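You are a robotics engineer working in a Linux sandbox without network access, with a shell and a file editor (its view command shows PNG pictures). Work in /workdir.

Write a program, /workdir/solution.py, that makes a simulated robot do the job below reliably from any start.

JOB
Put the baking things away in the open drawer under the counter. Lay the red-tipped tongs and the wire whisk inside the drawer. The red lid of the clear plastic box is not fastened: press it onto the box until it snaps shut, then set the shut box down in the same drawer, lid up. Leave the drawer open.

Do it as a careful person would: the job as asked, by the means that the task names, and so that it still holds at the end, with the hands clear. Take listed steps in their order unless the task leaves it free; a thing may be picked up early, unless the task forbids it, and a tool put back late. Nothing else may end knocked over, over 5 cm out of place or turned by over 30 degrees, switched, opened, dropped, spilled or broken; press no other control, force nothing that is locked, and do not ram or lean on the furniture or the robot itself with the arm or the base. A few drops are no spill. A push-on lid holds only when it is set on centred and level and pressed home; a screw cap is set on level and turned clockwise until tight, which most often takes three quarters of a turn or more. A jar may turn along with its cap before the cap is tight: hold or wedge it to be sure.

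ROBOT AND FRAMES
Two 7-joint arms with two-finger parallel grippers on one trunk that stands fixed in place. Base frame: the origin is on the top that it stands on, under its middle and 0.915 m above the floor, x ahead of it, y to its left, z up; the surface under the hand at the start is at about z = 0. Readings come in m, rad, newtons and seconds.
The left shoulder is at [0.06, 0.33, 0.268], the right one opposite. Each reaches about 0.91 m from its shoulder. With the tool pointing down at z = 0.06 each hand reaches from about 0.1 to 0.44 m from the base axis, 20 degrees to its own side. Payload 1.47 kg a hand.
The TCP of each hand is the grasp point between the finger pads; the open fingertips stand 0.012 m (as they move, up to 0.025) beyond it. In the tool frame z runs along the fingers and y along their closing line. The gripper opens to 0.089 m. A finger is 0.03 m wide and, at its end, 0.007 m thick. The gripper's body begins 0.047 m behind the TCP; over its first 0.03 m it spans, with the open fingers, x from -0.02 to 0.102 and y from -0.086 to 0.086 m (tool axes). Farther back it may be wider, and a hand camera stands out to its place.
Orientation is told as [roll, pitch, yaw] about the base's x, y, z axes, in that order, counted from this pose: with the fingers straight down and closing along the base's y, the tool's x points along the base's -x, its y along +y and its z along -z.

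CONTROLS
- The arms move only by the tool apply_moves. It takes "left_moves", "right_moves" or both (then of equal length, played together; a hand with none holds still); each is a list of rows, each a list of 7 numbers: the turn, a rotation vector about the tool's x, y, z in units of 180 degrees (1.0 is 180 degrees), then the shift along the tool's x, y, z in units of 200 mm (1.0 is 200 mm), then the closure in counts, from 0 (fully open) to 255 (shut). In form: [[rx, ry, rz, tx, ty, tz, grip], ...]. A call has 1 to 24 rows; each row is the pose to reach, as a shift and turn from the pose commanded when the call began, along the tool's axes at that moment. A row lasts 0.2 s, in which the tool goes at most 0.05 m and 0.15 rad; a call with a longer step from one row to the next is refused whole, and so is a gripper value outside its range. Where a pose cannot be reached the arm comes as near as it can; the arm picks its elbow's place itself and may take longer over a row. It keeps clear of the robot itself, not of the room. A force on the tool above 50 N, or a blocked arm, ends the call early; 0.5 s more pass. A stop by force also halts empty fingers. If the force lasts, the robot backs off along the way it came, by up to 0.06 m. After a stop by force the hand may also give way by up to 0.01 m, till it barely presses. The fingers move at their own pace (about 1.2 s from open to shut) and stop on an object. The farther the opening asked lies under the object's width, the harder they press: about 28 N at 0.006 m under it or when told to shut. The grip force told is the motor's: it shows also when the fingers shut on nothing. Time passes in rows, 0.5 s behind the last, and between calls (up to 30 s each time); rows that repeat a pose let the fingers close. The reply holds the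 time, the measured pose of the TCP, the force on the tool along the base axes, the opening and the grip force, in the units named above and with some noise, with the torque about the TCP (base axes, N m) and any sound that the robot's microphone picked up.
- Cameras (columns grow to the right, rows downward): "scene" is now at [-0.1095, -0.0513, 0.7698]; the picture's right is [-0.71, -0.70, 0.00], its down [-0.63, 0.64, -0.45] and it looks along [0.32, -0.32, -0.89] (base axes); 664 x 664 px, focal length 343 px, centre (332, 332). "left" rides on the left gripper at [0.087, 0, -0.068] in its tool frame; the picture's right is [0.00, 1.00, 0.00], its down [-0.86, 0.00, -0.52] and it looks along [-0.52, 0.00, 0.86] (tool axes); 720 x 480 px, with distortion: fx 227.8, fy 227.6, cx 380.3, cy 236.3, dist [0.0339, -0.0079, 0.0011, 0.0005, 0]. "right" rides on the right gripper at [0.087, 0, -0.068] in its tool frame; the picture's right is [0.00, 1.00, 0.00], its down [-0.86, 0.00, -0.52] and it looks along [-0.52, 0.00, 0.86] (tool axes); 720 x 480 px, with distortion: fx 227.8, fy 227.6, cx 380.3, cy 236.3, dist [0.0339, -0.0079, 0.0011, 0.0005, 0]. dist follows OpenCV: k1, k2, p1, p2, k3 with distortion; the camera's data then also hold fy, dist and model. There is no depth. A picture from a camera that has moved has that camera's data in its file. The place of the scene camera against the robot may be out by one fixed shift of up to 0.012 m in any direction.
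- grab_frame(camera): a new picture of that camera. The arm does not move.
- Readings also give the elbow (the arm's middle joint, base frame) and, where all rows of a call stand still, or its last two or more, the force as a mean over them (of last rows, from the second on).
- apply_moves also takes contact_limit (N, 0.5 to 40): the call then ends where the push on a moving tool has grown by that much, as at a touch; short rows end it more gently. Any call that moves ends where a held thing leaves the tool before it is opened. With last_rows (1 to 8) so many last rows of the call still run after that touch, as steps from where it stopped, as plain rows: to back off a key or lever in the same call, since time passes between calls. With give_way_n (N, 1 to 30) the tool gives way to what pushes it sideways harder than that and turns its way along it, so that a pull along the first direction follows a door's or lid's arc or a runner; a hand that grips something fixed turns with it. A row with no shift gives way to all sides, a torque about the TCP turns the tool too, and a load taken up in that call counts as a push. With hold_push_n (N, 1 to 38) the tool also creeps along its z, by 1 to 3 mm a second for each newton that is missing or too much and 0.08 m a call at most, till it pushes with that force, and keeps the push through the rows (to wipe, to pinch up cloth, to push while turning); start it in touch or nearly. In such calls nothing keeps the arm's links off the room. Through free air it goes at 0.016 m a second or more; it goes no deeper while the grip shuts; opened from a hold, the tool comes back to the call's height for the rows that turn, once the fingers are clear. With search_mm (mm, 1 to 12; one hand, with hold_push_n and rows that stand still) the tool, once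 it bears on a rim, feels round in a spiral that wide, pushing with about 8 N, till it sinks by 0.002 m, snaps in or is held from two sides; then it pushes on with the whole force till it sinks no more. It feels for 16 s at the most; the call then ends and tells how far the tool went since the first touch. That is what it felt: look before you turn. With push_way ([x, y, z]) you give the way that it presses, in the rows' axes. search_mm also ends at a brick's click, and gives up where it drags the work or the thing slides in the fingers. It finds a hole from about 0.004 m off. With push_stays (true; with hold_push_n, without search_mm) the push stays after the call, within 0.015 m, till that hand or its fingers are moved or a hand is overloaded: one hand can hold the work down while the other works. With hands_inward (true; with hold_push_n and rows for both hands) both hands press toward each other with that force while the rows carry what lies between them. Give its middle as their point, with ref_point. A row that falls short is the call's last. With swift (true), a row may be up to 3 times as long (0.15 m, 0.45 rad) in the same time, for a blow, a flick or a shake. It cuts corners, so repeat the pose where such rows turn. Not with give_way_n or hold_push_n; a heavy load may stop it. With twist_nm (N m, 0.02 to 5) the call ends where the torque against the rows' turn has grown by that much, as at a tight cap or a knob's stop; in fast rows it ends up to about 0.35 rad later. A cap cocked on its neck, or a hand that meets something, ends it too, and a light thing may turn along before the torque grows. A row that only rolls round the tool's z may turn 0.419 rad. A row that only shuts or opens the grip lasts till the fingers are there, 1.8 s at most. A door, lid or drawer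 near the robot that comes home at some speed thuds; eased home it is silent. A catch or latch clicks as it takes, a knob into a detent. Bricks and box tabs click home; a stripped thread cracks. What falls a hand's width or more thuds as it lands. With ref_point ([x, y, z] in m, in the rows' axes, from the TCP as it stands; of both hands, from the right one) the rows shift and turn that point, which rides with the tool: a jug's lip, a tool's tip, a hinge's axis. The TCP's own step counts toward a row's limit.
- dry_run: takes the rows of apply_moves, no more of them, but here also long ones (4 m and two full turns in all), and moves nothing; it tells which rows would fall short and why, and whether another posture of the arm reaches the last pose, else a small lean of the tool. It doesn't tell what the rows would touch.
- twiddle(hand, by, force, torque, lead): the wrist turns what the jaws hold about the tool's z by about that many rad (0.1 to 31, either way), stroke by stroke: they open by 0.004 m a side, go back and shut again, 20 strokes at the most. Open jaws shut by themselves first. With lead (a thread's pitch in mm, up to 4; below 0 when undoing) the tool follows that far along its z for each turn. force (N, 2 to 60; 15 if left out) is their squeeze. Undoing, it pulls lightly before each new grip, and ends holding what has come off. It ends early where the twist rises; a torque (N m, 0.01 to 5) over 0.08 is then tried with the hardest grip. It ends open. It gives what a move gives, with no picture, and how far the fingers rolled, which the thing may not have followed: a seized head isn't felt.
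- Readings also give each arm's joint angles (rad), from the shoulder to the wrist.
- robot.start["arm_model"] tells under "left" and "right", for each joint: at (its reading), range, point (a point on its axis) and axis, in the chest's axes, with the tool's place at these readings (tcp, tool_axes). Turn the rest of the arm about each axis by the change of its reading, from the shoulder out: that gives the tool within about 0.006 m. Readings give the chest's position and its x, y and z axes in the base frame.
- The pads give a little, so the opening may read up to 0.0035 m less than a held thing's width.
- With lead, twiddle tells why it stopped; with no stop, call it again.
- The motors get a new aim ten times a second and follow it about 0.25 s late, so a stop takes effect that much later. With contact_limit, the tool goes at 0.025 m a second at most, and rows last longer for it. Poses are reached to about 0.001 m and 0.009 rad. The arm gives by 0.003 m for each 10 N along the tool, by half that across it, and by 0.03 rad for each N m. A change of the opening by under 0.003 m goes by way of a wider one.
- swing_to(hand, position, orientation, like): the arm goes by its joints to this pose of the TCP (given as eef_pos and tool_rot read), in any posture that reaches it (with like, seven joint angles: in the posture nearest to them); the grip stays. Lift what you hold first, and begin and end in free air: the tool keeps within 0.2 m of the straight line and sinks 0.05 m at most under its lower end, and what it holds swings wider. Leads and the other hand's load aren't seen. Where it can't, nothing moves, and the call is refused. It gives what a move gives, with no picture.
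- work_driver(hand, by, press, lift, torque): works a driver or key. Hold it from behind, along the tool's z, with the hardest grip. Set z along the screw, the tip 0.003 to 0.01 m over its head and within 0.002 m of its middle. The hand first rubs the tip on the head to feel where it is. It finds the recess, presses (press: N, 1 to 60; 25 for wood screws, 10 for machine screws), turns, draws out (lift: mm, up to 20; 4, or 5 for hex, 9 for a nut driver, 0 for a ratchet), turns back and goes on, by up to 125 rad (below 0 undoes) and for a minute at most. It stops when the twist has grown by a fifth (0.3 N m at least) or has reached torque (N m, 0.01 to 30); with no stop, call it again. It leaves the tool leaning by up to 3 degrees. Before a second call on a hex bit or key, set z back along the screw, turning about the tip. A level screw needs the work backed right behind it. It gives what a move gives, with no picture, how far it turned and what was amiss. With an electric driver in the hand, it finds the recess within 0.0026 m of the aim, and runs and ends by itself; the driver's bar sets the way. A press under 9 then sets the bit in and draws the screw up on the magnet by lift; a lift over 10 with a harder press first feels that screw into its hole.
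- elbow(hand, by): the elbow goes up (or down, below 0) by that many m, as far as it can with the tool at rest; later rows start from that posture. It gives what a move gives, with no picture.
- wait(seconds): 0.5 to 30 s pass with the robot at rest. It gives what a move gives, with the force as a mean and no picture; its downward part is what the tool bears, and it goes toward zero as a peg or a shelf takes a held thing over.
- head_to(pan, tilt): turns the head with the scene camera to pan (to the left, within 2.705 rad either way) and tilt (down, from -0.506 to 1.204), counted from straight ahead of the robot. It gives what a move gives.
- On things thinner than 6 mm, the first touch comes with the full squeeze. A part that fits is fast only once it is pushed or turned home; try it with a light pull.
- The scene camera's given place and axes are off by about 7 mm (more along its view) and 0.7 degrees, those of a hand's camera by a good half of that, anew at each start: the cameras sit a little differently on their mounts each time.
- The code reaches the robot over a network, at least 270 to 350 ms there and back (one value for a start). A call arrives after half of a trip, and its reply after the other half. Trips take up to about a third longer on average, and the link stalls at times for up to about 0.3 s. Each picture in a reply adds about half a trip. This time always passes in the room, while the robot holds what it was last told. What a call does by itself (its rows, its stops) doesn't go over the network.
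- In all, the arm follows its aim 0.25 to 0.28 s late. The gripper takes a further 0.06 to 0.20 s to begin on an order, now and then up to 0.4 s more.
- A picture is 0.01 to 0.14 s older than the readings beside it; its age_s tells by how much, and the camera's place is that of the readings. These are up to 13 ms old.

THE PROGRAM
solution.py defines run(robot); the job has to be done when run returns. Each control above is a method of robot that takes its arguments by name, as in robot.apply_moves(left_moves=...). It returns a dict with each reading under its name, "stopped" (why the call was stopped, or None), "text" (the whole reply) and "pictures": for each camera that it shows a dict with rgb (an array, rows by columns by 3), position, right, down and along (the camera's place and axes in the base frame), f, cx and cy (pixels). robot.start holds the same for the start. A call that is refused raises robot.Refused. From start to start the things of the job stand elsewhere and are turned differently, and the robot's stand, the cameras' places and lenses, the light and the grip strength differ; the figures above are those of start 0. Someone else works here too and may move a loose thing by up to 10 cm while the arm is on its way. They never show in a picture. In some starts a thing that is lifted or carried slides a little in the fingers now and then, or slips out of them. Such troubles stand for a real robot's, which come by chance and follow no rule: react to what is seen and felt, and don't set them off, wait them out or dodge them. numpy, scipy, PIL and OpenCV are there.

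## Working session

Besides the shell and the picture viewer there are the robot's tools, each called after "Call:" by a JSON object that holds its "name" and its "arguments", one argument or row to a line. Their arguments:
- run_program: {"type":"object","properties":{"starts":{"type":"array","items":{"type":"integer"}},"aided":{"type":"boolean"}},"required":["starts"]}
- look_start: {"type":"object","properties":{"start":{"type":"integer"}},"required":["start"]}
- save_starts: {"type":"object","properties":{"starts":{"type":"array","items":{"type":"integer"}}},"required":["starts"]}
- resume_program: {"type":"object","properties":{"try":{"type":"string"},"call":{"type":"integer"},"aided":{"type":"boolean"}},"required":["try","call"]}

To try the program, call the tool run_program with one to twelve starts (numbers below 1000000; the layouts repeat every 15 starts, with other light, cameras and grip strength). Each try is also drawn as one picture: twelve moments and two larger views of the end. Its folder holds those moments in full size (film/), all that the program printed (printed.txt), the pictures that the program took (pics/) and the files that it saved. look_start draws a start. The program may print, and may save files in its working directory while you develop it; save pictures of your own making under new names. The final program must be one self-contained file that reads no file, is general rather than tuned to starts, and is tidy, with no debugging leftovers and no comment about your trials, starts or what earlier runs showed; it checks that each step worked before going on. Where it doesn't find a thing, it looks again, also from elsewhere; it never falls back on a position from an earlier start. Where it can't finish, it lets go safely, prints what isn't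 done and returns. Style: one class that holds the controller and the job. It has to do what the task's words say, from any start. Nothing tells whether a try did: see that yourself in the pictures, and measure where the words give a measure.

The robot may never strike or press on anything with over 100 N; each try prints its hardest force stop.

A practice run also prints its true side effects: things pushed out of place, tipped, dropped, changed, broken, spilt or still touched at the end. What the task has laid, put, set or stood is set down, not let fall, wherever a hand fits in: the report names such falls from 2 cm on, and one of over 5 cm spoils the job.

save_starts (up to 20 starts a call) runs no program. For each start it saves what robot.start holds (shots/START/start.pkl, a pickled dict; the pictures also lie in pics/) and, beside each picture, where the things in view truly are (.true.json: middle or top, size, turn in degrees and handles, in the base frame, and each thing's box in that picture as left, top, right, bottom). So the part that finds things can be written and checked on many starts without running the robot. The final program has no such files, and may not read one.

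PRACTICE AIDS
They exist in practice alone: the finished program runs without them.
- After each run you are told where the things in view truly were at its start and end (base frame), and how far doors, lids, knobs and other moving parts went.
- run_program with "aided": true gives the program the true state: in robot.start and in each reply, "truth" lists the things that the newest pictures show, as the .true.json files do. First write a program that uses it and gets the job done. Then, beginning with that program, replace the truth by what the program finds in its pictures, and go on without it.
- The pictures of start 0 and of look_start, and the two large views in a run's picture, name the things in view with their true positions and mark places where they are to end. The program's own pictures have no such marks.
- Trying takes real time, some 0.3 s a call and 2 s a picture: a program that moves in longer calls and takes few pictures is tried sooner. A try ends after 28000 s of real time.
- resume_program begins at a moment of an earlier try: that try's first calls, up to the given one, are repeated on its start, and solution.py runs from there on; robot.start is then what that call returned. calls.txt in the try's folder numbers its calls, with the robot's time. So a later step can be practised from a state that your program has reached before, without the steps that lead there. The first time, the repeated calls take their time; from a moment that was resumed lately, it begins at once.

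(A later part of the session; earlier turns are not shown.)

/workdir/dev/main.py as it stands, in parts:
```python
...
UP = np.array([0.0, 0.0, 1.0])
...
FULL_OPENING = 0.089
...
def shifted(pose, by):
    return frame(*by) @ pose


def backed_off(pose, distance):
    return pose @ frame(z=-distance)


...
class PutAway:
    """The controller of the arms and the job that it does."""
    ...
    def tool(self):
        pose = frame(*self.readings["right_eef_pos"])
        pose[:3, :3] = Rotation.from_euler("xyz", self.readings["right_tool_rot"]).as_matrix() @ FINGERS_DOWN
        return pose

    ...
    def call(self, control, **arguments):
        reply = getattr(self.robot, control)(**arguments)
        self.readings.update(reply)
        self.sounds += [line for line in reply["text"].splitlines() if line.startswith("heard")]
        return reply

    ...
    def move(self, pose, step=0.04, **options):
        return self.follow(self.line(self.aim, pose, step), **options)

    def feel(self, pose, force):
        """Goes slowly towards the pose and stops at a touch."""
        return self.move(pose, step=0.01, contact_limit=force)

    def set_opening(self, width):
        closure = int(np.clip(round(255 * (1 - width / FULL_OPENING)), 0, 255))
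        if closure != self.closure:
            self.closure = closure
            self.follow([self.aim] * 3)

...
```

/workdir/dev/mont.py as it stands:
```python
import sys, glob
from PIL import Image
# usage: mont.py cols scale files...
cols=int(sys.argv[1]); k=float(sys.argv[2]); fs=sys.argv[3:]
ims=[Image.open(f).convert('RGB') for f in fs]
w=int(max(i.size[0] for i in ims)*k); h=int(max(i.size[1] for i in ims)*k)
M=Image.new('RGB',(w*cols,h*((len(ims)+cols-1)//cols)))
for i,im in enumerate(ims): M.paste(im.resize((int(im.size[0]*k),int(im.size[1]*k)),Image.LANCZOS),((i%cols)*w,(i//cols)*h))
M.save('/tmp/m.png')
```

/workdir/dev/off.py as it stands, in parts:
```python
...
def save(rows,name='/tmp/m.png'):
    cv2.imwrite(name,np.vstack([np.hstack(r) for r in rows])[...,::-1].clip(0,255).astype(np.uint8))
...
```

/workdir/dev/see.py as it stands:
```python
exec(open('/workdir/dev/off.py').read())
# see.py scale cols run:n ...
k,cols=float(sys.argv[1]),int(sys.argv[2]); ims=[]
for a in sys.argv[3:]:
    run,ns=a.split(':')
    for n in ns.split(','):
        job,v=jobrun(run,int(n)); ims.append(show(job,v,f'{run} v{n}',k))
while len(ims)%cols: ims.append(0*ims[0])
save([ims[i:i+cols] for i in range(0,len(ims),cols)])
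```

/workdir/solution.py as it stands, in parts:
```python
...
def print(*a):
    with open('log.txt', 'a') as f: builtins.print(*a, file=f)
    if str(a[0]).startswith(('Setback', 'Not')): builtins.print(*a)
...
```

Call:
{"name": "run_program", "arguments": {
  "starts": [1,2,3,4,5,6],
  "aided": true
}}

```text
start 1: the program ran to its end; ended at 296 s after 135 calls; force stops 0; side effects: none; picture: runs/010_start1/film.png
truly, at the start (base frame, m): tongs middle [0.101, -0.631, 0.015], turned -6.0 degrees; narrow cupboard drawer inside top [0.462, -0.46, -0.156], turned 90.0 degrees; whisk middle [0.11, -0.888, 0.027], turned -50.0 degrees; food box middle [0.22, -0.02, 0.03], turned 90.0 degrees; lid middle [0.22, -0.02, 0.061], turned 90.0 degrees; black slotted spoon middle [-0.1, -0.805, 0.015], turned -90.0 degrees; blender power key middle [-0.231, -0.7, 0.096], slid to -0.0 (shut 0.0, open 0.002); blender pulse key middle [-0.231, -0.64, 0.096], slid to -0.0 (shut 0.0, open 0.002); browning dial middle [-0.228, -0.862, 0.049], turned to 100.0 degrees (shut 0.0, open 240.0); blender jar middle [-0.331, -0.645, 0.257], turned 90.0 degrees; open bag of shredded cheese middle [-0.185, -0.988, 0.095], turned 88.0 degrees; blender base middle [-0.297, -0.67, 0.082], turned 90.0 degrees
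truly, at the end (base frame, m): tongs middle [0.472, -0.593, -0.141], turned -179.0 degrees; narrow cupboard drawer inside top [0.462, -0.46, -0.156], turned 90.0 degrees; whisk middle [0.61, -0.419, -0.13], turned 101.0 degrees; lid middle [0.41, -0.363, -0.097], turned 130.0 degrees; narrow cupboard drawer middle [0.528, -0.46, -0.137], slid to 0.475 (shut 0.0, open 0.475)
truly, parts that move: blender power key slides from 0 (shut) to 2 (open) mm: -0 at the start, -0 to -0 on the way, -0 at the end; blender pulse key slides from 0 (shut) to 2 (open) mm: -0 at the start, -0 to -0 on the way, -0 at the end; browning dial turns from 0 (shut) to 240 (open) degrees: 100 at the start, 100 to 100 on the way, 100 at the end; second drawer slides from 0 (shut) to 475 (open) mm: 0 at the start, 0 to 0 on the way, 0 at the end; narrow cupboard drawer slides from 0 (shut) to 475 (open) mm: 475 at the start, 475 to 475 on the way, 475 at the end; narrow cupboard door turns from 0 (shut) to 108 (open) degrees: 0 at the start, 0 to 0 on the way, 0 at the end; top drawer slides from 0 (shut) to 475 (open) mm: 0 at the start, 0 to 0 on the way, 0 at the end; toaster lever slides from 0 (shut) to 58 (open) mm: -0 at the start, -0 to -0 on the way, -0 at the end
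Setback while trying to lay the tongs in the drawer: the tongs slipped out of the fingers.
Setback while trying to lay the tongs in the drawer: the tongs slipped out of the fingers.
Setback while trying to lay the tongs in the drawer: the tongs slipped out of the fingers.

start 2: the program ran to its end; ended at 328 s after 152 calls; force stops 0; side effects: none; picture: runs/010_start2/film.png
truly, at the start (base frame, m): tongs middle [-0.033, -0.556, 0.015], turned -14.0 degrees; narrow cupboard drawer inside top [0.462, -0.46, -0.156], turned 90.0 degrees; whisk middle [0.095, -0.663, 0.027], turned 180.0 degrees; food box middle [0.22, -0.02, 0.03], turned 90.0 degrees; lid middle [0.22, -0.02, 0.061], turned 90.0 degrees
truly, at the end (base frame, m): tongs middle [0.462, -0.587, -0.141], turned -180.0 degrees; narrow cupboard drawer inside top [0.462, -0.46, -0.156], turned 90.0 degrees; whisk middle [0.609, -0.421, -0.13], turned 101.0 degrees
truly, parts that move: blender power key slides from 0 (shut) to 2 (open) mm: -0 at the start, -0 to -0 on the way, -0 at the end; blender pulse key slides from 0 (shut) to 2 (open) mm: -0 at the start, -0 to -0 on the way, -0 at the end; browning dial turns from 0 (shut) to 240 (open) degrees: 100 at the start, 100 to 100 on the way, 100 at the end; toaster lever slides from 0 (shut) to 58 (open) mm: -0 at the start, -0 to -0 on the way, -0 at the end; narrow cupboard drawer slides from 0 (shut) to 475 (open) mm: 475 at the start, 475 to 475 on the way, 475 at the end; narrow cupboard door turns from 0 (shut) to 108 (open) degrees: 0 at the start, 0 to 0 on the way, 0 at the end; left wide cupboard door turns from 0 (shut) to 108 (open) degrees: 0 at the start, 0 to 0 on the way, 0 at the end
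Setback while trying to set the box in the drawer: the box could not be taken to the drawer: it came to rest too high.
Setback while trying to set the box in the drawer: the box could not be found.
Setback while trying to set the box in the drawer: the box could not be found.
Setback while trying to set the box in the drawer: the box could not be found.
Setback while trying to set the box in the drawer: the box could not be found.
Setback while trying to set the box in the drawer: the box could not be found.
Not done: set the box in the drawer.

start 3: the program ran to its end; ended at 204 s after 98 calls; force stops 0; side effects: none; picture: runs/010_start3/film.png
truly, at the start (base frame, m): tongs middle [0.09, -0.503, 0.015], turned -171.0 degrees; narrow cupboard drawer inside top [0.462, -0.46, -0.156], turned 90.0 degrees; whisk middle [0.113, -0.848, 0.027], turned -119.0 degrees; food box middle [0.22, -0.02, 0.03], turned 90.0 degrees; lid middle [0.22, -0.02, 0.061], turned 90.0 degrees; black slotted spoon middle [-0.1, -0.805, 0.015], turned -90.0 degrees; blender power key middle [-0.231, -0.7, 0.096], slid to -0.0 (shut 0.0, open 0.002); blender pulse key middle [-0.231, -0.64, 0.096], slid to -0.0 (shut 0.0, open 0.002); blender jar middle [-0.331, -0.645, 0.257], turned 90.0 degrees; browning dial middle [-0.229, -0.862, 0.049], turned to 100.0 degrees (shut 0.0, open 240.0); open bag of shredded cheese middle [-0.186, -0.988, 0.095], turned 88.0 degrees; blender base middle [-0.297, -0.67, 0.082], turned 90.0 degrees
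truly, at the end (base frame, m): tongs middle [0.466, -0.588, -0.141], turned 180.0 degrees; narrow cupboard drawer inside top [0.462, -0.46, -0.156], turned 90.0 degrees; whisk middle [0.614, -0.42, -0.13], turned -79.0 degrees; lid middle [0.409, -0.359, -0.096], turned 129.0 degrees; narrow cupboard drawer middle [0.527, -0.46, -0.137], slid to 0.475 (shut 0.0, open 0.475)
truly, parts that move: blender power key slides from 0 (shut) to 2 (open) mm: -0 at the start, -0 to -0 on the way, -0 at the end; blender pulse key slides from 0 (shut) to 2 (open) mm: -0 at the start, -0 to -0 on the way, -0 at the end; browning dial turns from 0 (shut) to 240 (open) degrees: 100 at the start, 100 to 100 on the way, 100 at the end; narrow cupboard drawer slides from 0 (shut) to 475 (open) mm: 475 at the start, 475 to 475 on the way, 475 at the end; narrow cupboard door turns from 0 (shut) to 108 (open) degrees: 0 at the start, 0 to 0 on the way, 0 at the end; top drawer slides from 0 (shut) to 475 (open) mm: 0 at the start, 0 to 0 on the way, 0 at the end; left wide cupboard door turns from 0 (shut) to 108 (open) degrees: 0 at the start, 0 to 0 on the way, 0 at the end

start 4: the program ran to its end; ended at 273 s after 135 calls; force stops 0; side effects: none; picture: runs/010_start4/film.png
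truly, at the start (base frame, m): tongs middle [-0.049, -0.502, 0.015], turned 157.0 degrees; narrow cupboard drawer inside top [0.412, -0.46, -0.156], turned 90.0 degrees; whisk middle [0.119, -0.773, 0.027], turned -9.0 degrees; food box middle [0.17, -0.02, 0.03], turned 90.0 degrees; lid middle [0.17, -0.02, 0.061], turned 90.0 degrees; narrow cupboard drawer middle [0.478, -0.46, -0.137], slid to 0.475 (shut 0.0, open 0.475)
truly, at the end (base frame, m): tongs middle [-0.093, -0.421, 0.015], turned 156.0 degrees; narrow cupboard drawer inside top [0.412, -0.46, -0.156], turned 90.0 degrees; whisk middle [0.119, -0.773, 0.027], turned -9.0 degrees; lid middle [0.359, -0.363, -0.097], turned 131.0 degrees; narrow cupboard drawer middle [0.478, -0.46, -0.137], slid to 0.475 (shut 0.0, open 0.475)
truly, parts that move: narrow cupboard drawer slides from 0 (shut) to 475 (open) mm: 475 at the start, 475 to 475 on the way, 475 at the end; blender pulse key slides from 0 (shut) to 2 (open) mm: -0 at the start, -0 to -0 on the way, -0 at the end; blender power key slides from 0 (shut) to 2 (open) mm: -0 at the start, -0 to -0 on the way, -0 at the end; browning dial turns from 0 (shut) to 240 (open) degrees: 100 at the start, 100 to 100 on the way, 100 at the end; left wide cupboard door turns from 0 (shut) to 108 (open) degrees: 0 at the start, 0 to 0 on the way, 0 at the end; narrow cupboard door turns from 0 (shut) to 108 (open) degrees: 0 at the start, 0 to 0 on the way, 0 at the end
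Setback while trying to lay the tongs in the drawer: the fingers shut beside the tongs.
Setback while trying to lay the tongs in the drawer: there is no way to take the tongs.
Setback while trying to lay the tongs in the drawer: there is no way to take the tongs.
Setback while trying to lay the tongs in the drawer: there is no way to take the tongs.
Setback while trying to lay the tongs in the drawer: there is no way to take the tongs.
Setback while trying to lay the tongs in the drawer: there is no way to take the tongs.
Not done: lay the tongs in the drawer.
Setback while trying to lay the whisk in the drawer: the whisk did not stay in place.
Setback while trying to lay the whisk in the drawer: the whisk did not stay in place.
Setback while trying to lay the whisk in the drawer: the whisk did not stay in place.
Setback while trying to lay the whisk in the drawer: the whisk did not stay in place.
Setback while trying to lay the whisk in the drawer: the whisk did not stay in place.
Setback while trying to lay the whisk in the drawer: the whisk did not stay in place.
Not done: lay the whisk in the drawer.

start 5: the program ran to its end; ended at 189 s after 90 calls; force stops 0; side effects: none; picture: runs/010_start5/film.png
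truly, at the start (base frame, m): tongs middle [0.177, -0.443, 0.015], turned -166.0 degrees; narrow cupboard drawer inside top [0.462, -0.46, -0.156], turned 90.0 degrees; whisk middle [0.215, -0.855, 0.027], turned -55.0 degrees; food box middle [0.22, -0.02, 0.03], turned 90.0 degrees; lid middle [0.22, -0.02, 0.061], turned 90.0 degrees; black slotted spoon middle [-0.1, -0.805, 0.015], turned -90.0 degrees; blender power key middle [-0.231, -0.7, 0.096], slid to -0.0 (shut 0.0, open 0.002); blender pulse key middle [-0.231, -0.64, 0.096], slid to -0.0 (shut 0.0, open 0.002); blender jar middle [-0.331, -0.645, 0.257], turned 90.0 degrees; browning dial middle [-0.229, -0.862, 0.049], turned to 100.0 degrees (shut 0.0, open 240.0); open bag of shredded cheese middle [-0.186, -0.988, 0.095], turned 88.0 degrees
truly, at the end (base frame, m): tongs middle [0.467, -0.587, -0.141], turned 179.0 degrees; narrow cupboard drawer inside top [0.462, -0.46, -0.156], turned 90.0 degrees; whisk middle [0.611, -0.417, -0.13], turned 102.0 degrees; lid middle [0.413, -0.359, -0.096], turned 129.0 degrees; narrow cupboard drawer middle [0.527, -0.46, -0.137], slid to 0.475 (shut 0.0, open 0.475)
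truly, parts that move: blender power key slides from 0 (shut) to 2 (open) mm: -0 at the start, -0 to -0 on the way, -0 at the end; blender pulse key slides from 0 (shut) to 2 (open) mm: -0 at the start, -0 to -0 on the way, -0 at the end; browning dial turns from 0 (shut) to 240 (open) degrees: 100 at the start, 100 to 100 on the way, 100 at the end; narrow cupboard drawer slides from 0 (shut) to 475 (open) mm: 475 at the start, 475 to 475 on the way, 475 at the end; narrow cupboard door turns from 0 (shut) to 108 (open) degrees: 0 at the start, 0 to 0 on the way, 0 at the end; top drawer slides from 0 (shut) to 475 (open) mm: 0 at the start, 0 to 0 on the way, 0 at the end; left wide cupboard door turns from 0 (shut) to 108 (open) degrees: 0 at the start, 0 to 0 on the way, 0 at the end

start 6: the program ran to its end; ended at 197 s after 91 calls; force stops 0; side effects: none; picture: runs/010_start6/film.png
truly, at the start (base frame, m): tongs middle [0.032, -0.535, 0.015], turned 37.0 degrees; narrow cupboard drawer inside top [0.412, -0.46, -0.156], turned 90.0 degrees; whisk middle [0.118, -0.861, 0.027], turned 162.0 degrees; food box middle [0.17, -0.02, 0.03], turned 90.0 degrees; lid middle [0.17, -0.02, 0.061], turned 90.0 degrees; black slotted spoon middle [-0.15, -0.805, 0.015], turned -90.0 degrees; blender power key middle [-0.281, -0.7, 0.096], slid to -0.0 (shut 0.0, open 0.002); blender pulse key middle [-0.281, -0.64, 0.096], slid to -0.0 (shut 0.0, open 0.002); browning dial middle [-0.278, -0.862, 0.049], turned to 100.0 degrees (shut 0.0, open 240.0); open bag of shredded cheese middle [-0.235, -0.988, 0.095], turned 88.0 degrees
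truly, at the end (base frame, m): tongs middle [0.424, -0.587, -0.141], turned 180.0 degrees; narrow cupboard drawer inside top [0.412, -0.46, -0.156], turned 90.0 degrees; whisk middle [0.565, -0.441, -0.13], turned 102.0 degrees; food box middle [0.36, -0.357, -0.126], turned 130.0 degrees; lid middle [0.36, -0.357, -0.097], turned 130.0 degrees; narrow cupboard drawer middle [0.478, -0.46, -0.137], slid to 0.475 (shut 0.0, open 0.475)
truly, parts that move: blender power key slides from 0 (shut) to 2 (open) mm: -0 at the start, -0 to -0 on the way, -0 at the end; blender pulse key slides from 0 (shut) to 2 (open) mm: -0 at the start, -0 to -0 on the way, -0 at the end; browning dial turns from 0 (shut) to 240 (open) degrees: 100 at the start, 100 to 100 on the way, 100 at the end; narrow cupboard drawer slides from 0 (shut) to 475 (open) mm: 475 at the start, 475 to 475 on the way, 475 at the end; narrow cupboard door turns from 0 (shut) to 108 (open) degrees: 0 at the start, 0 to 0 on the way, 0 at the end; top drawer slides from 0 (shut) to 475 (open) mm: 0 at the start, 0 to 0 on the way, 0 at the end; left wide cupboard door turns from 0 (shut) to 108 (open) degrees: 0 at the start, 0 to 0 on the way, 0 at the end
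```

```bash
cd /workdir; echo ---1; head -32 runs/010_start1/log.txt | cut -c1-230; echo ---2; sed -n '/plan box/,$p' runs/010_start2/log.txt | cut -c1-230 | head -12; echo ---4; head -22 runs/010_start4/log.txt | cut -c1-200; grep -A3 -m1 "plan whisk" runs/010_start4/log.txt
```

```text
---1
[14s] survey_room drawer [ 0.7082 -0.4638] edge -0.406 tongs(0.102,-0.643,0.00,354)0.88 whisk(0.113,-0.889,0.00,310)0.94 box(0.218,-0.021,0.00,89)0.83 cpu 8
[25s] locate v5 tongs (0.098,-0.645,0.00,354) 0.93 err(-2,1,0)
[34s] plan tongs #0 hold [-0.025  0.     0.027] side 180 lean 0 sway 0 lift 0.04 n6 turn -174 to (0.468,-0.579,-0.13,180)
   confirm v6 tongs 0.81 shift [-4.  0.  0.] err(-6,0,0)
[44s] feel free z 0.0270 short 0.7 w 0.0682
[47s] take width 0.0133 q [-1.4 -0.1 -0.1  2.8 -0.   0.4 -1.4]
   ! apply_moves stopped in row 20 (right hand): the held thing left the tool; the commanded pose is now the measured one ['heard: thud'] [ 0.4925 -0.5798  0.0666]
Setback while trying to lay the tongs in the drawer: the tongs slipped out of the fingers.
[74s] locate v8 tongs (0.472,-0.584,-0.16,192) 0.89 err(2,2,0) cpu 6
[79s] plan tongs #0 hold [-0.055  0.     0.027] side -0 lean 0 sway 0 lift 0.04 n6 turn -12 to (0.468,-0.579,-0.13,180)
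   confirm v9 tongs 0.84 shift [-2.  0.  0.] err(4,2,0)
[90s] feel free z -0.1277 short 0.9 w 0.0618
[93s] take width 0.0135 q [-0.5  0.9  0.   1.9  0.   0.3 -0.7]
   ! apply_moves stopped in row 18 (right hand): the held thing left the tool; the commanded pose is now the measured one ['heard: thud'] [ 0.5237 -0.5774 -0.0056]
Setback while trying to lay the tongs in the drawer: the tongs slipped out of the fingers.
[105s] locate v10 tongs (0.483,-0.576,-0.16,182) 0.91 err(1,2,0)
[112s] plan tongs #0 hold [-0.025  0.     0.027] side -0 lean 0 sway 0 lift 0.04 n6 turn -2 to (0.468,-0.579,-0.13,180)
   confirm v11 tongs 0.85 shift [-2.  0.  0.] err(3,2,0)
[123s] feel free z -0.1269 short 2.5 w 0.0681
[125s] take width 0.0125 q [-0.5  0.8  0.   2.  -0.   0.3 -0.5]
   ! apply_moves stopped in row 7 (right hand): the held thing left the tool; the commanded pose is now the measured one [] [ 0.5066 -0.5745  0.01  ]
Setback while trying to lay the tongs in the drawer: the tongs slipped out of the fingers.
[134s] locate v12 tongs (0.483,-0.578,-0.16,180) 0.90 err(3,3,0)
[138s] plan tongs #0 hold [-0.025  0.     0.027] side -0 lean 0 sway 0 lift 0.04 n6 turn 0 to (0.468,-0.579,-0.13,180)
   confirm v13 tongs 0.86 shift [-2.  2.  0.] err(5,1,0)
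[149s] feel free z -0.1278 short 2.2 w 0.0684
[152s] take width 0.0128 q [-0.5  0.8 -0.   2.   0.   0.3 -0.5]
[160s] feel touch z -0.1281 short 3.4 w 0.0128
[171s] locate v14 tongs (0.470,-0.581,-0.16,180) 0.90 err(2,3,-1)
[175s] locate v15 whisk (0.107,-0.887,0.00,310) 0.94 err(-3,-2,0)
[180s] plan whisk #0 hold [-0.055  0.     0.027] side 180 lean 0 sway 0 lift 0.04 n6 turn 152 to (0.613,-0.429,-0.13,462)
   confirm v16 whisk 0.60 shift [-4.  6.  0.] err(-10,-1,0)
---2
[166s] plan box #0 hold [0.053 0.    0.024] side -0 lean 70 sway 0 lift 0.02 n6 turn 2 to (0.409,-0.357,-0.13,-50)
   confirm v16 box 0.89 shift [1. 3. 1.] err(2,-1,0)
[174s] feel free z 0.0245 short 0.7 w 0.0890
[176s] take width 0.0784 q [-0.2  0.5  0.5  2.5  1.   1.1 -2.9]
[185s] feel touch z -0.1109 short 23.6 w 0.0789
Setback while trying to set the box in the drawer: the box could not be taken to the drawer: it came to rest too high.
[194s] feel touch z 0.0422 short 178.2 w 0.0789
   ! swing_to None ['heard: thud'] [ 0.2048 -0.0284  0.2235]
Setback while trying to set the box in the drawer: the box could not be found.
Setback while trying to set the box in the drawer: the box could not be found.
Setback while trying to set the box in the drawer: the box could not be found.
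Setback while trying to set the box in the drawer: the box could not be found.
---4
[16s] survey_room drawer [ 0.6593 -0.4593] edge -0.418 tongs(-0.046,-0.486,0.00,157)0.98 whisk(0.109,-0.771,0.00,351)0.86 box(0.168,-0.021,0.00,90)0.85 cpu 7
[28s] locate v5 tongs (-0.044,-0.488,0.00,157) 0.99 err(1,0,0)
[37s] plan tongs #0 hold [-0.04   0.     0.031] side 180 lean 42 sway 0 lift 0.04 n6 turn 24 to (0.421,-0.578,-0.13,181)
   confirm v6 tongs 0.91 shift [0. 0. 0.] err(1,0,0)
[47s] feel touch z 0.0350 short 5.5 w 0.0679
[50s] take width 0.0002 q [-0.9 -0.1 -0.4  2.9 -0.8  1.   2.9]
Setback while trying to lay the tongs in the drawer: the fingers shut beside the tongs.
[68s] locate v8 tongs (-0.088,-0.408,0.00,157) 0.97 err(1,1,1) cpu 7
[68s] plan tongs None of 183
Setback while trying to lay the tongs in the drawer: there is no way to take the tongs.
[74s] locate v9 tongs (-0.088,-0.408,0.00,157) 0.97 err(1,1,1)
[74s] plan tongs None of 183
Setback while trying to lay the tongs in the drawer: there is no way to take the tongs.
[81s] locate v10 tongs (-0.090,-0.406,0.00,157) 0.97 err(3,-0,1)
[81s] plan tongs None of 182
Setback while trying to lay the tongs in the drawer: there is no way to take the tongs.
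[87s] locate v11 tongs (-0.090,-0.406,0.00,157) 0.97 err(3,-0,1)
[87s] plan tongs None of 182
Setback while trying to lay the tongs in the drawer: there is no way to take the tongs.
[93s] locate v12 tongs (-0.090,-0.406,0.00,157) 0.97 err(3,-0,1)
[93s] plan tongs None of 182
Setback while trying to lay the tongs in the drawer: there is no way to take the tongs.
[106s] plan whisk #0 hold [-0.055  0.     0.027] side 180 lean 0 sway 0 lift 0.04 n6 turn 111 to (0.564,-0.426,-0.13,463)
   confirm v14 whisk 0.54 shift [4. 2. 1.] err(-6,-1,2)
Setback while trying to lay the whisk in the drawer: the whisk did not stay in place.
[117s] locate v15 whisk (0.107,-0.773,0.00,352) 0.87 err(-12,-2,1)
```

```bash
cd /workdir; python3 dev/see.py 0.62 3 010_start2:16,17,18,19,20 010_start4:5,6,7,13
```

```text
(no output)
```

View /tmp/m.png

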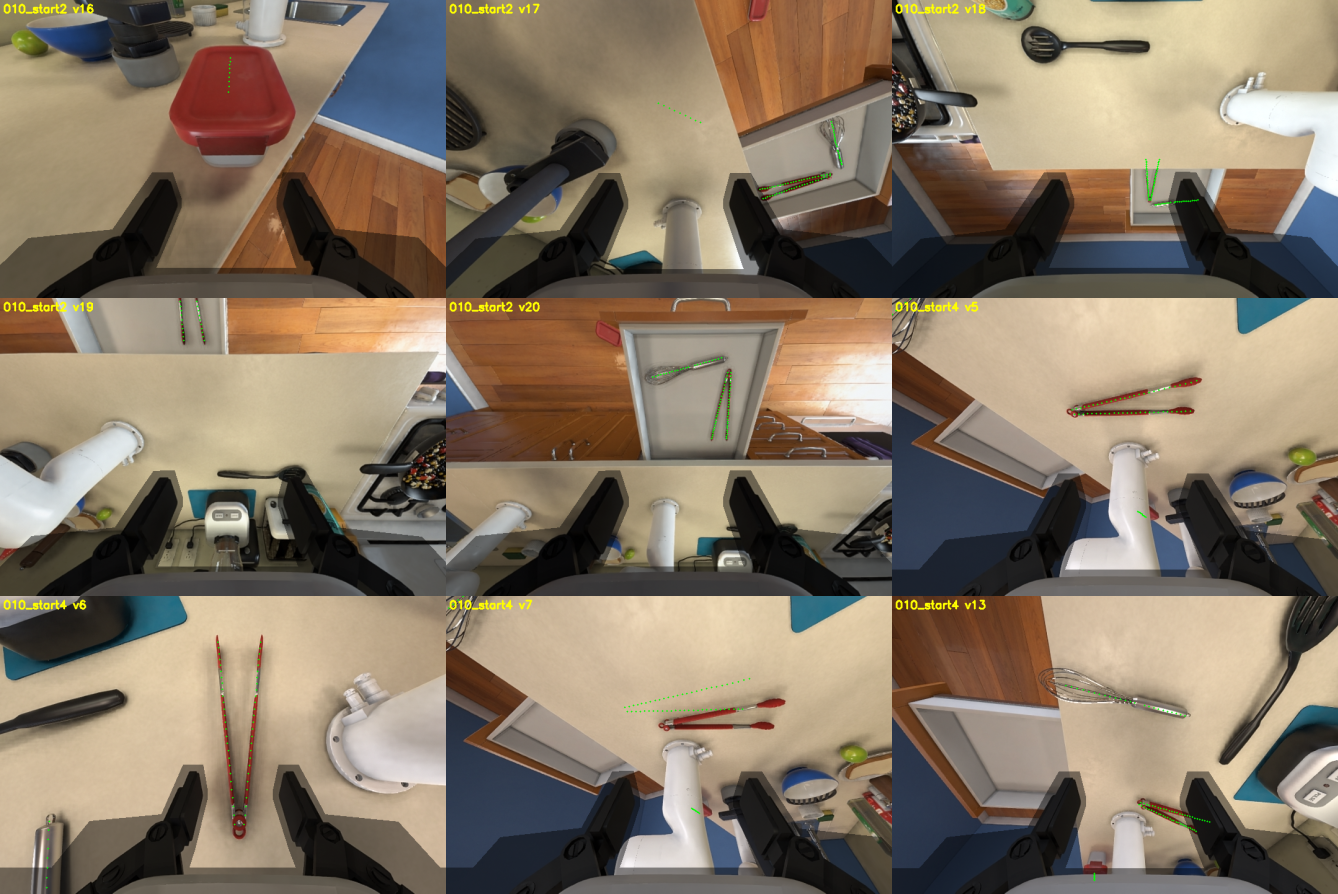

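```bash
cd /workdir; awk '$2>172 && $2<204' runs/010_start2/calls.txt; echo; awk '$2>44 && $2<60' runs/010_start1/calls.txt; grep -h "feel touch z -0" runs/010_start[1-6]/log.txt runs/009*/printed.txt | awk '{printf "%s/%s ", $5,$9} END {print ""}'
cat > dev/x1.py <<'EOF'


def snap(job, name, cams=('right', 'scene')):
    from PIL import Image
    for cam in cams:
        r = job.call('grab_frame', camera=cam)
        Image.fromarray(r['pictures'][cam]['rgb']).save(f'x_{name}_{cam}.png')
        if cam == 'right':
            import pickle
            pickle.dump({**r['pictures']['right'], 'state': {a: b for a, b in job.readings.items() if a not in ('pictures', 'arm_model')}}, open(f'x_{name}.pkl', 'wb'))
    print(name, job.tool[:3, 3].round(4), job.opening, job.readings['right_force'], job.readings['right_ft_torque'], [(t['name'], t['centre'], t.get('yaw'), t.get('tilt')) for t in r.get('truth', []) if t['name'] in WATCH])
def resume(robot):
    job = PutAway.__new__(PutAway); job.robot = robot; job.readings = dict(robot.start); job.sounds = []
    job.call('wait', seconds=0.5); job.aim = job.tool; job.closure = 255
    return job
EOF
cat dev/main.py dev/x1.py > solution.py; cat >> solution.py <<'EOF'
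WATCH = ('lid', 'food box')
def run(robot):
    job = resume(robot)
    snap(job, 'a')
    print(job.feel(shifted(job.aim, -UP * 0.03), 8)); snap(job, 'b')
    print(job.feel(shifted(job.aim, -UP * 0.02), 8)); snap(job, 'c')
    job.set_opening(FULL_OPENING); snap(job, 'd')
    job.move(backed_off(job.aim, 0.06), step=0.015); snap(job, 'e')
EOF
```

```text
80 173.5 s apply_moves
81 175.6 s apply_moves
82 180.4 s apply_moves
83 183.2 s apply_moves
84 184.6 s apply_moves
85 189.5 s apply_moves
86 192.3 s apply_moves
87 193.7 s apply_moves
88 195.4 s apply_moves
89 197.0 s apply_moves
90 198.7 s apply_moves
91 202.7 s swing_to
92 203.1 s grab_frame

20 46.7 s apply_moves
21 51.6 s apply_moves
22 57.0 s apply_moves
23 58.7 s apply_moves
-0.1281/0.0128 -0.1287/0.0204 -0.1322/0.0781 -0.1274/0.0131 -0.1282/0.0200 -0.1109/0.0789 -0.1243/0.0127 -0.1257/0.0201 -0.1318/0.0782 -0.1250/0.0796 -0.1247/0.0127 -0.1285/0.0206 -0.1314/0.0784 -0.1295/0.0127 -0.1295/0.0200 -0.1322/0.0786 -0.1305/0.0131 -0.1237/0.0207 -0.1312/0.0785 -0.1261/0.0134 -0.1253/0.0205 -0.1323/0.0784 
```

Call:
{"name": "resume_program", "arguments": {
  "try": "010_start2",
  "call": 84,
  "aided": true
}}

```text
start 2: the program ran to its end; ended at 200 s after 15 calls; force stops 0; side effects: none; picture: runs/011_start2/film.png
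truly, at the start (base frame, m): tongs middle [-0.033, -0.556, 0.015], turned -14.0 degrees; narrow cupboard drawer inside top [0.462, -0.46, -0.156], turned 90.0 degrees; whisk middle [0.095, -0.663, 0.027], turned 180.0 degrees; food box middle [0.22, -0.02, 0.03], turned 90.0 degrees; lid middle [0.22, -0.02, 0.061], turned 90.0 degrees
truly, at the end (base frame, m): narrow cupboard drawer inside top [0.462, -0.46, -0.156], turned 90.0 degrees; whisk middle [0.609, -0.421, -0.13], turned 101.0 degrees; food box middle [0.409, -0.356, -0.126], turned 130.0 degrees; narrow cupboard drawer middle [0.527, -0.46, -0.137], slid to 0.475 (shut 0.0, open 0.475); lid middle [0.409, -0.355, -0.096], turned 130.0 degrees; narrow cupboard door middle [0.251, -0.459, -0.477], turned to 0.0 degrees (shut 0.0, open 108.0)
truly, parts that move: blender power key slides from 0 (shut) to 2 (open) mm: -0 at the start, -0 to -0 on the way, -0 at the end; blender pulse key slides from 0 (shut) to 2 (open) mm: -0 at the start, -0 to -0 on the way, -0 at the end; browning dial turns from 0 (shut) to 240 (open) degrees: 100 at the start, 100 to 100 on the way, 100 at the end; toaster lever slides from 0 (shut) to 58 (open) mm: -0 at the start, -0 to -0 on the way, -0 at the end; top drawer slides from 0 (shut) to 475 (open) mm: 0 at the start, 0 to 0 on the way, 0 at the end; narrow cupboard drawer slides from 0 (shut) to 475 (open) mm: 475 at the start, 475 to 475 on the way, 475 at the end; narrow cupboard door turns from 0 (shut) to 108 (open) degrees: 0 at the start, 0 to 0 on the way, 0 at the end; second drawer slides from 0 (shut) to 475 (open) mm: 0 at the start, 0 to 0 on the way, 0 at the end
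a [ 0.4423 -0.3976 -0.1107] 0.0792 [-0.1, -0.4, -0.8] [-0.05, -0.1, -0.02] [('lid', [0.407, -0.354, -0.085], 130.0, 8)]
stopped in row 3 (right hand): the force on the tool changed by as much as was asked; the commanded pose now lies on the row's line, as far along as the tool got
b [ 0.4429 -0.3968 -0.1288] 0.0792 [-1.0, 0.0, 0.9] [-0.06, -0.03, 0.01] [('lid', [0.409, -0.355, -0.096], 130.0, 0)]
stopped in row 1 (right hand): the force on the tool changed by as much as was asked; the commanded pose now lies on the row's line, as far along as the tool got
c [ 0.4436 -0.3968 -0.1288] 0.0792 [-0.2, -0.2, 2.5] [-0.07, -0.03, -0.01] [('lid', [0.409, -0.355, -0.096], 130.0, 0)]
d [ 0.443  -0.3975 -0.1287] 0.0886 [0.5, 0.3, 0.2] [0.01, -0.03, -0.01] [('lid', [0.409, -0.355, -0.096], 130.0, 0)]
e [ 0.4796 -0.4403 -0.1076] 0.0886 [-0.8, -0.1, 0.1] [0.01, -0.04, -0.04] [('food box', [0.409, -0.356, -0.126], 130.0, 0), ('lid', [0.409, -0.355, -0.096], 130.0, 0)]
```

```bash
cd /workdir/runs/011_start2; python3 ../../dev/mont.py 3 0.62 x_a_right.png x_b_right.png x_d_right.png
```

```text
(no output)
```

View /tmp/m.png

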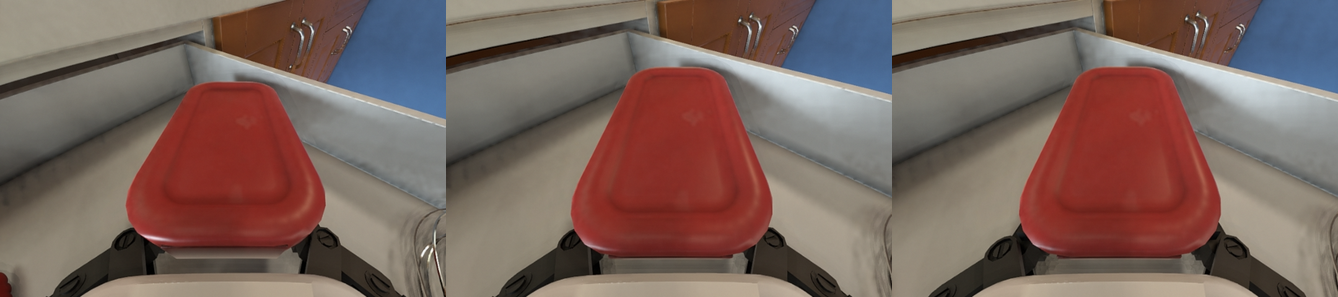

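```bash
cd /workdir; cat dev/main.py dev/x1.py > solution.py; cat >> solution.py <<'EOF'
WATCH = ('tongs',)
def run(robot):
    job = resume(robot)
    snap(job, 'a', ('right',))
    for k in range(5):
        print(job.move(shifted(job.aim, [0.03, 0.005, 0]), step=0.008)); snap(job, 'bcdef'[k], ('right',))
EOF
```

```text
(no output)
```

Call:
{"name": "resume_program", "arguments": {
  "try": "010_start1",
  "call": 21,
  "aided": true
}}

```text
start 1: the program ran to its end; ended at 66 s after 12 calls; force stops 0; side effects: tongs is still touched; tongs/arm is still touched; picture: runs/012_start1/film.png
truly, at the start (base frame, m): tongs middle [0.101, -0.631, 0.015], turned -6.0 degrees; narrow cupboard drawer inside top [0.462, -0.46, -0.156], turned 90.0 degrees; whisk middle [0.11, -0.888, 0.027], turned -50.0 degrees; food box middle [0.22, -0.02, 0.03], turned 90.0 degrees; lid middle [0.22, -0.02, 0.061], turned 90.0 degrees; black slotted spoon middle [-0.1, -0.805, 0.015], turned -90.0 degrees; blender power key middle [-0.231, -0.7, 0.096], slid to -0.0 (shut 0.0, open 0.002); blender pulse key middle [-0.231, -0.64, 0.096], slid to -0.0 (shut 0.0, open 0.002); browning dial middle [-0.228, -0.862, 0.049], turned to 100.0 degrees (shut 0.0, open 240.0); blender jar middle [-0.331, -0.645, 0.257], turned 90.0 degrees; open bag of shredded cheese middle [-0.185, -0.988, 0.095], turned 88.0 degrees; blender base middle [-0.297, -0.67, 0.082], turned 90.0 degrees
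truly, at the end (base frame, m): tongs middle [0.5, -0.556, 0.05], turned -63.0 degrees; narrow cupboard drawer inside top [0.462, -0.46, -0.156], turned 90.0 degrees; whisk middle [0.11, -0.888, 0.027], turned -50.0 degrees; food box middle [0.22, -0.02, 0.03], turned 90.0 degrees; narrow cupboard drawer middle [0.528, -0.46, -0.137], slid to 0.475 (shut 0.0, open 0.475)
truly, parts that move: blender power key slides from 0 (shut) to 2 (open) mm: -0 at the start, -0 to -0 on the way, -0 at the end; blender pulse key slides from 0 (shut) to 2 (open) mm: -0 at the start, -0 to -0 on the way, -0 at the end; browning dial turns from 0 (shut) to 240 (open) degrees: 100 at the start, 100 to 100 on the way, 100 at the end; second drawer slides from 0 (shut) to 475 (open) mm: 0 at the start, 0 to 0 on the way, 0 at the end; narrow cupboard drawer slides from 0 (shut) to 475 (open) mm: 475 at the start, 475 to 475 on the way, 475 at the end
a [ 0.3363 -0.554   0.0673] 0.013 [-0.4, 0.4, -0.4] [0.05, -0.01, 0.0] [('tongs', [0.352, -0.58, 0.055], -63.0, 0)]
None
b [ 0.3653 -0.5497  0.067 ] 0.013 [-0.7, -0.7, -0.7] [0.06, 0.02, -0.01] [('tongs', [0.381, -0.576, 0.055], -63.0, 0)]
None
c [ 0.3962 -0.5446  0.0676] 0.013 [0.7, -0.7, -1.5] [0.02, 0.03, 0.05] [('tongs', [0.412, -0.571, 0.055], -63.0, 0)]
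None
d [ 0.4262 -0.5392  0.0677] 0.013 [-0.2, 0.6, -1.3] [0.07, 0.03, 0.04] [('tongs', [0.441, -0.565, 0.051], -63.0, 4)]
None
e [ 0.4555 -0.5351  0.0667] 0.013 [0.0, -1.1, -0.7] [0.04, 0.07, -0.03] [('tongs', [0.471, -0.561, 0.05], -63.0, 5)]
None
f [ 0.4847 -0.5306  0.0677] 0.013 [1.3, 0.2, -2.1] [0.06, -0.01, 0.02] [('tongs', [0.5, -0.556, 0.05], -63.0, 5)]
```

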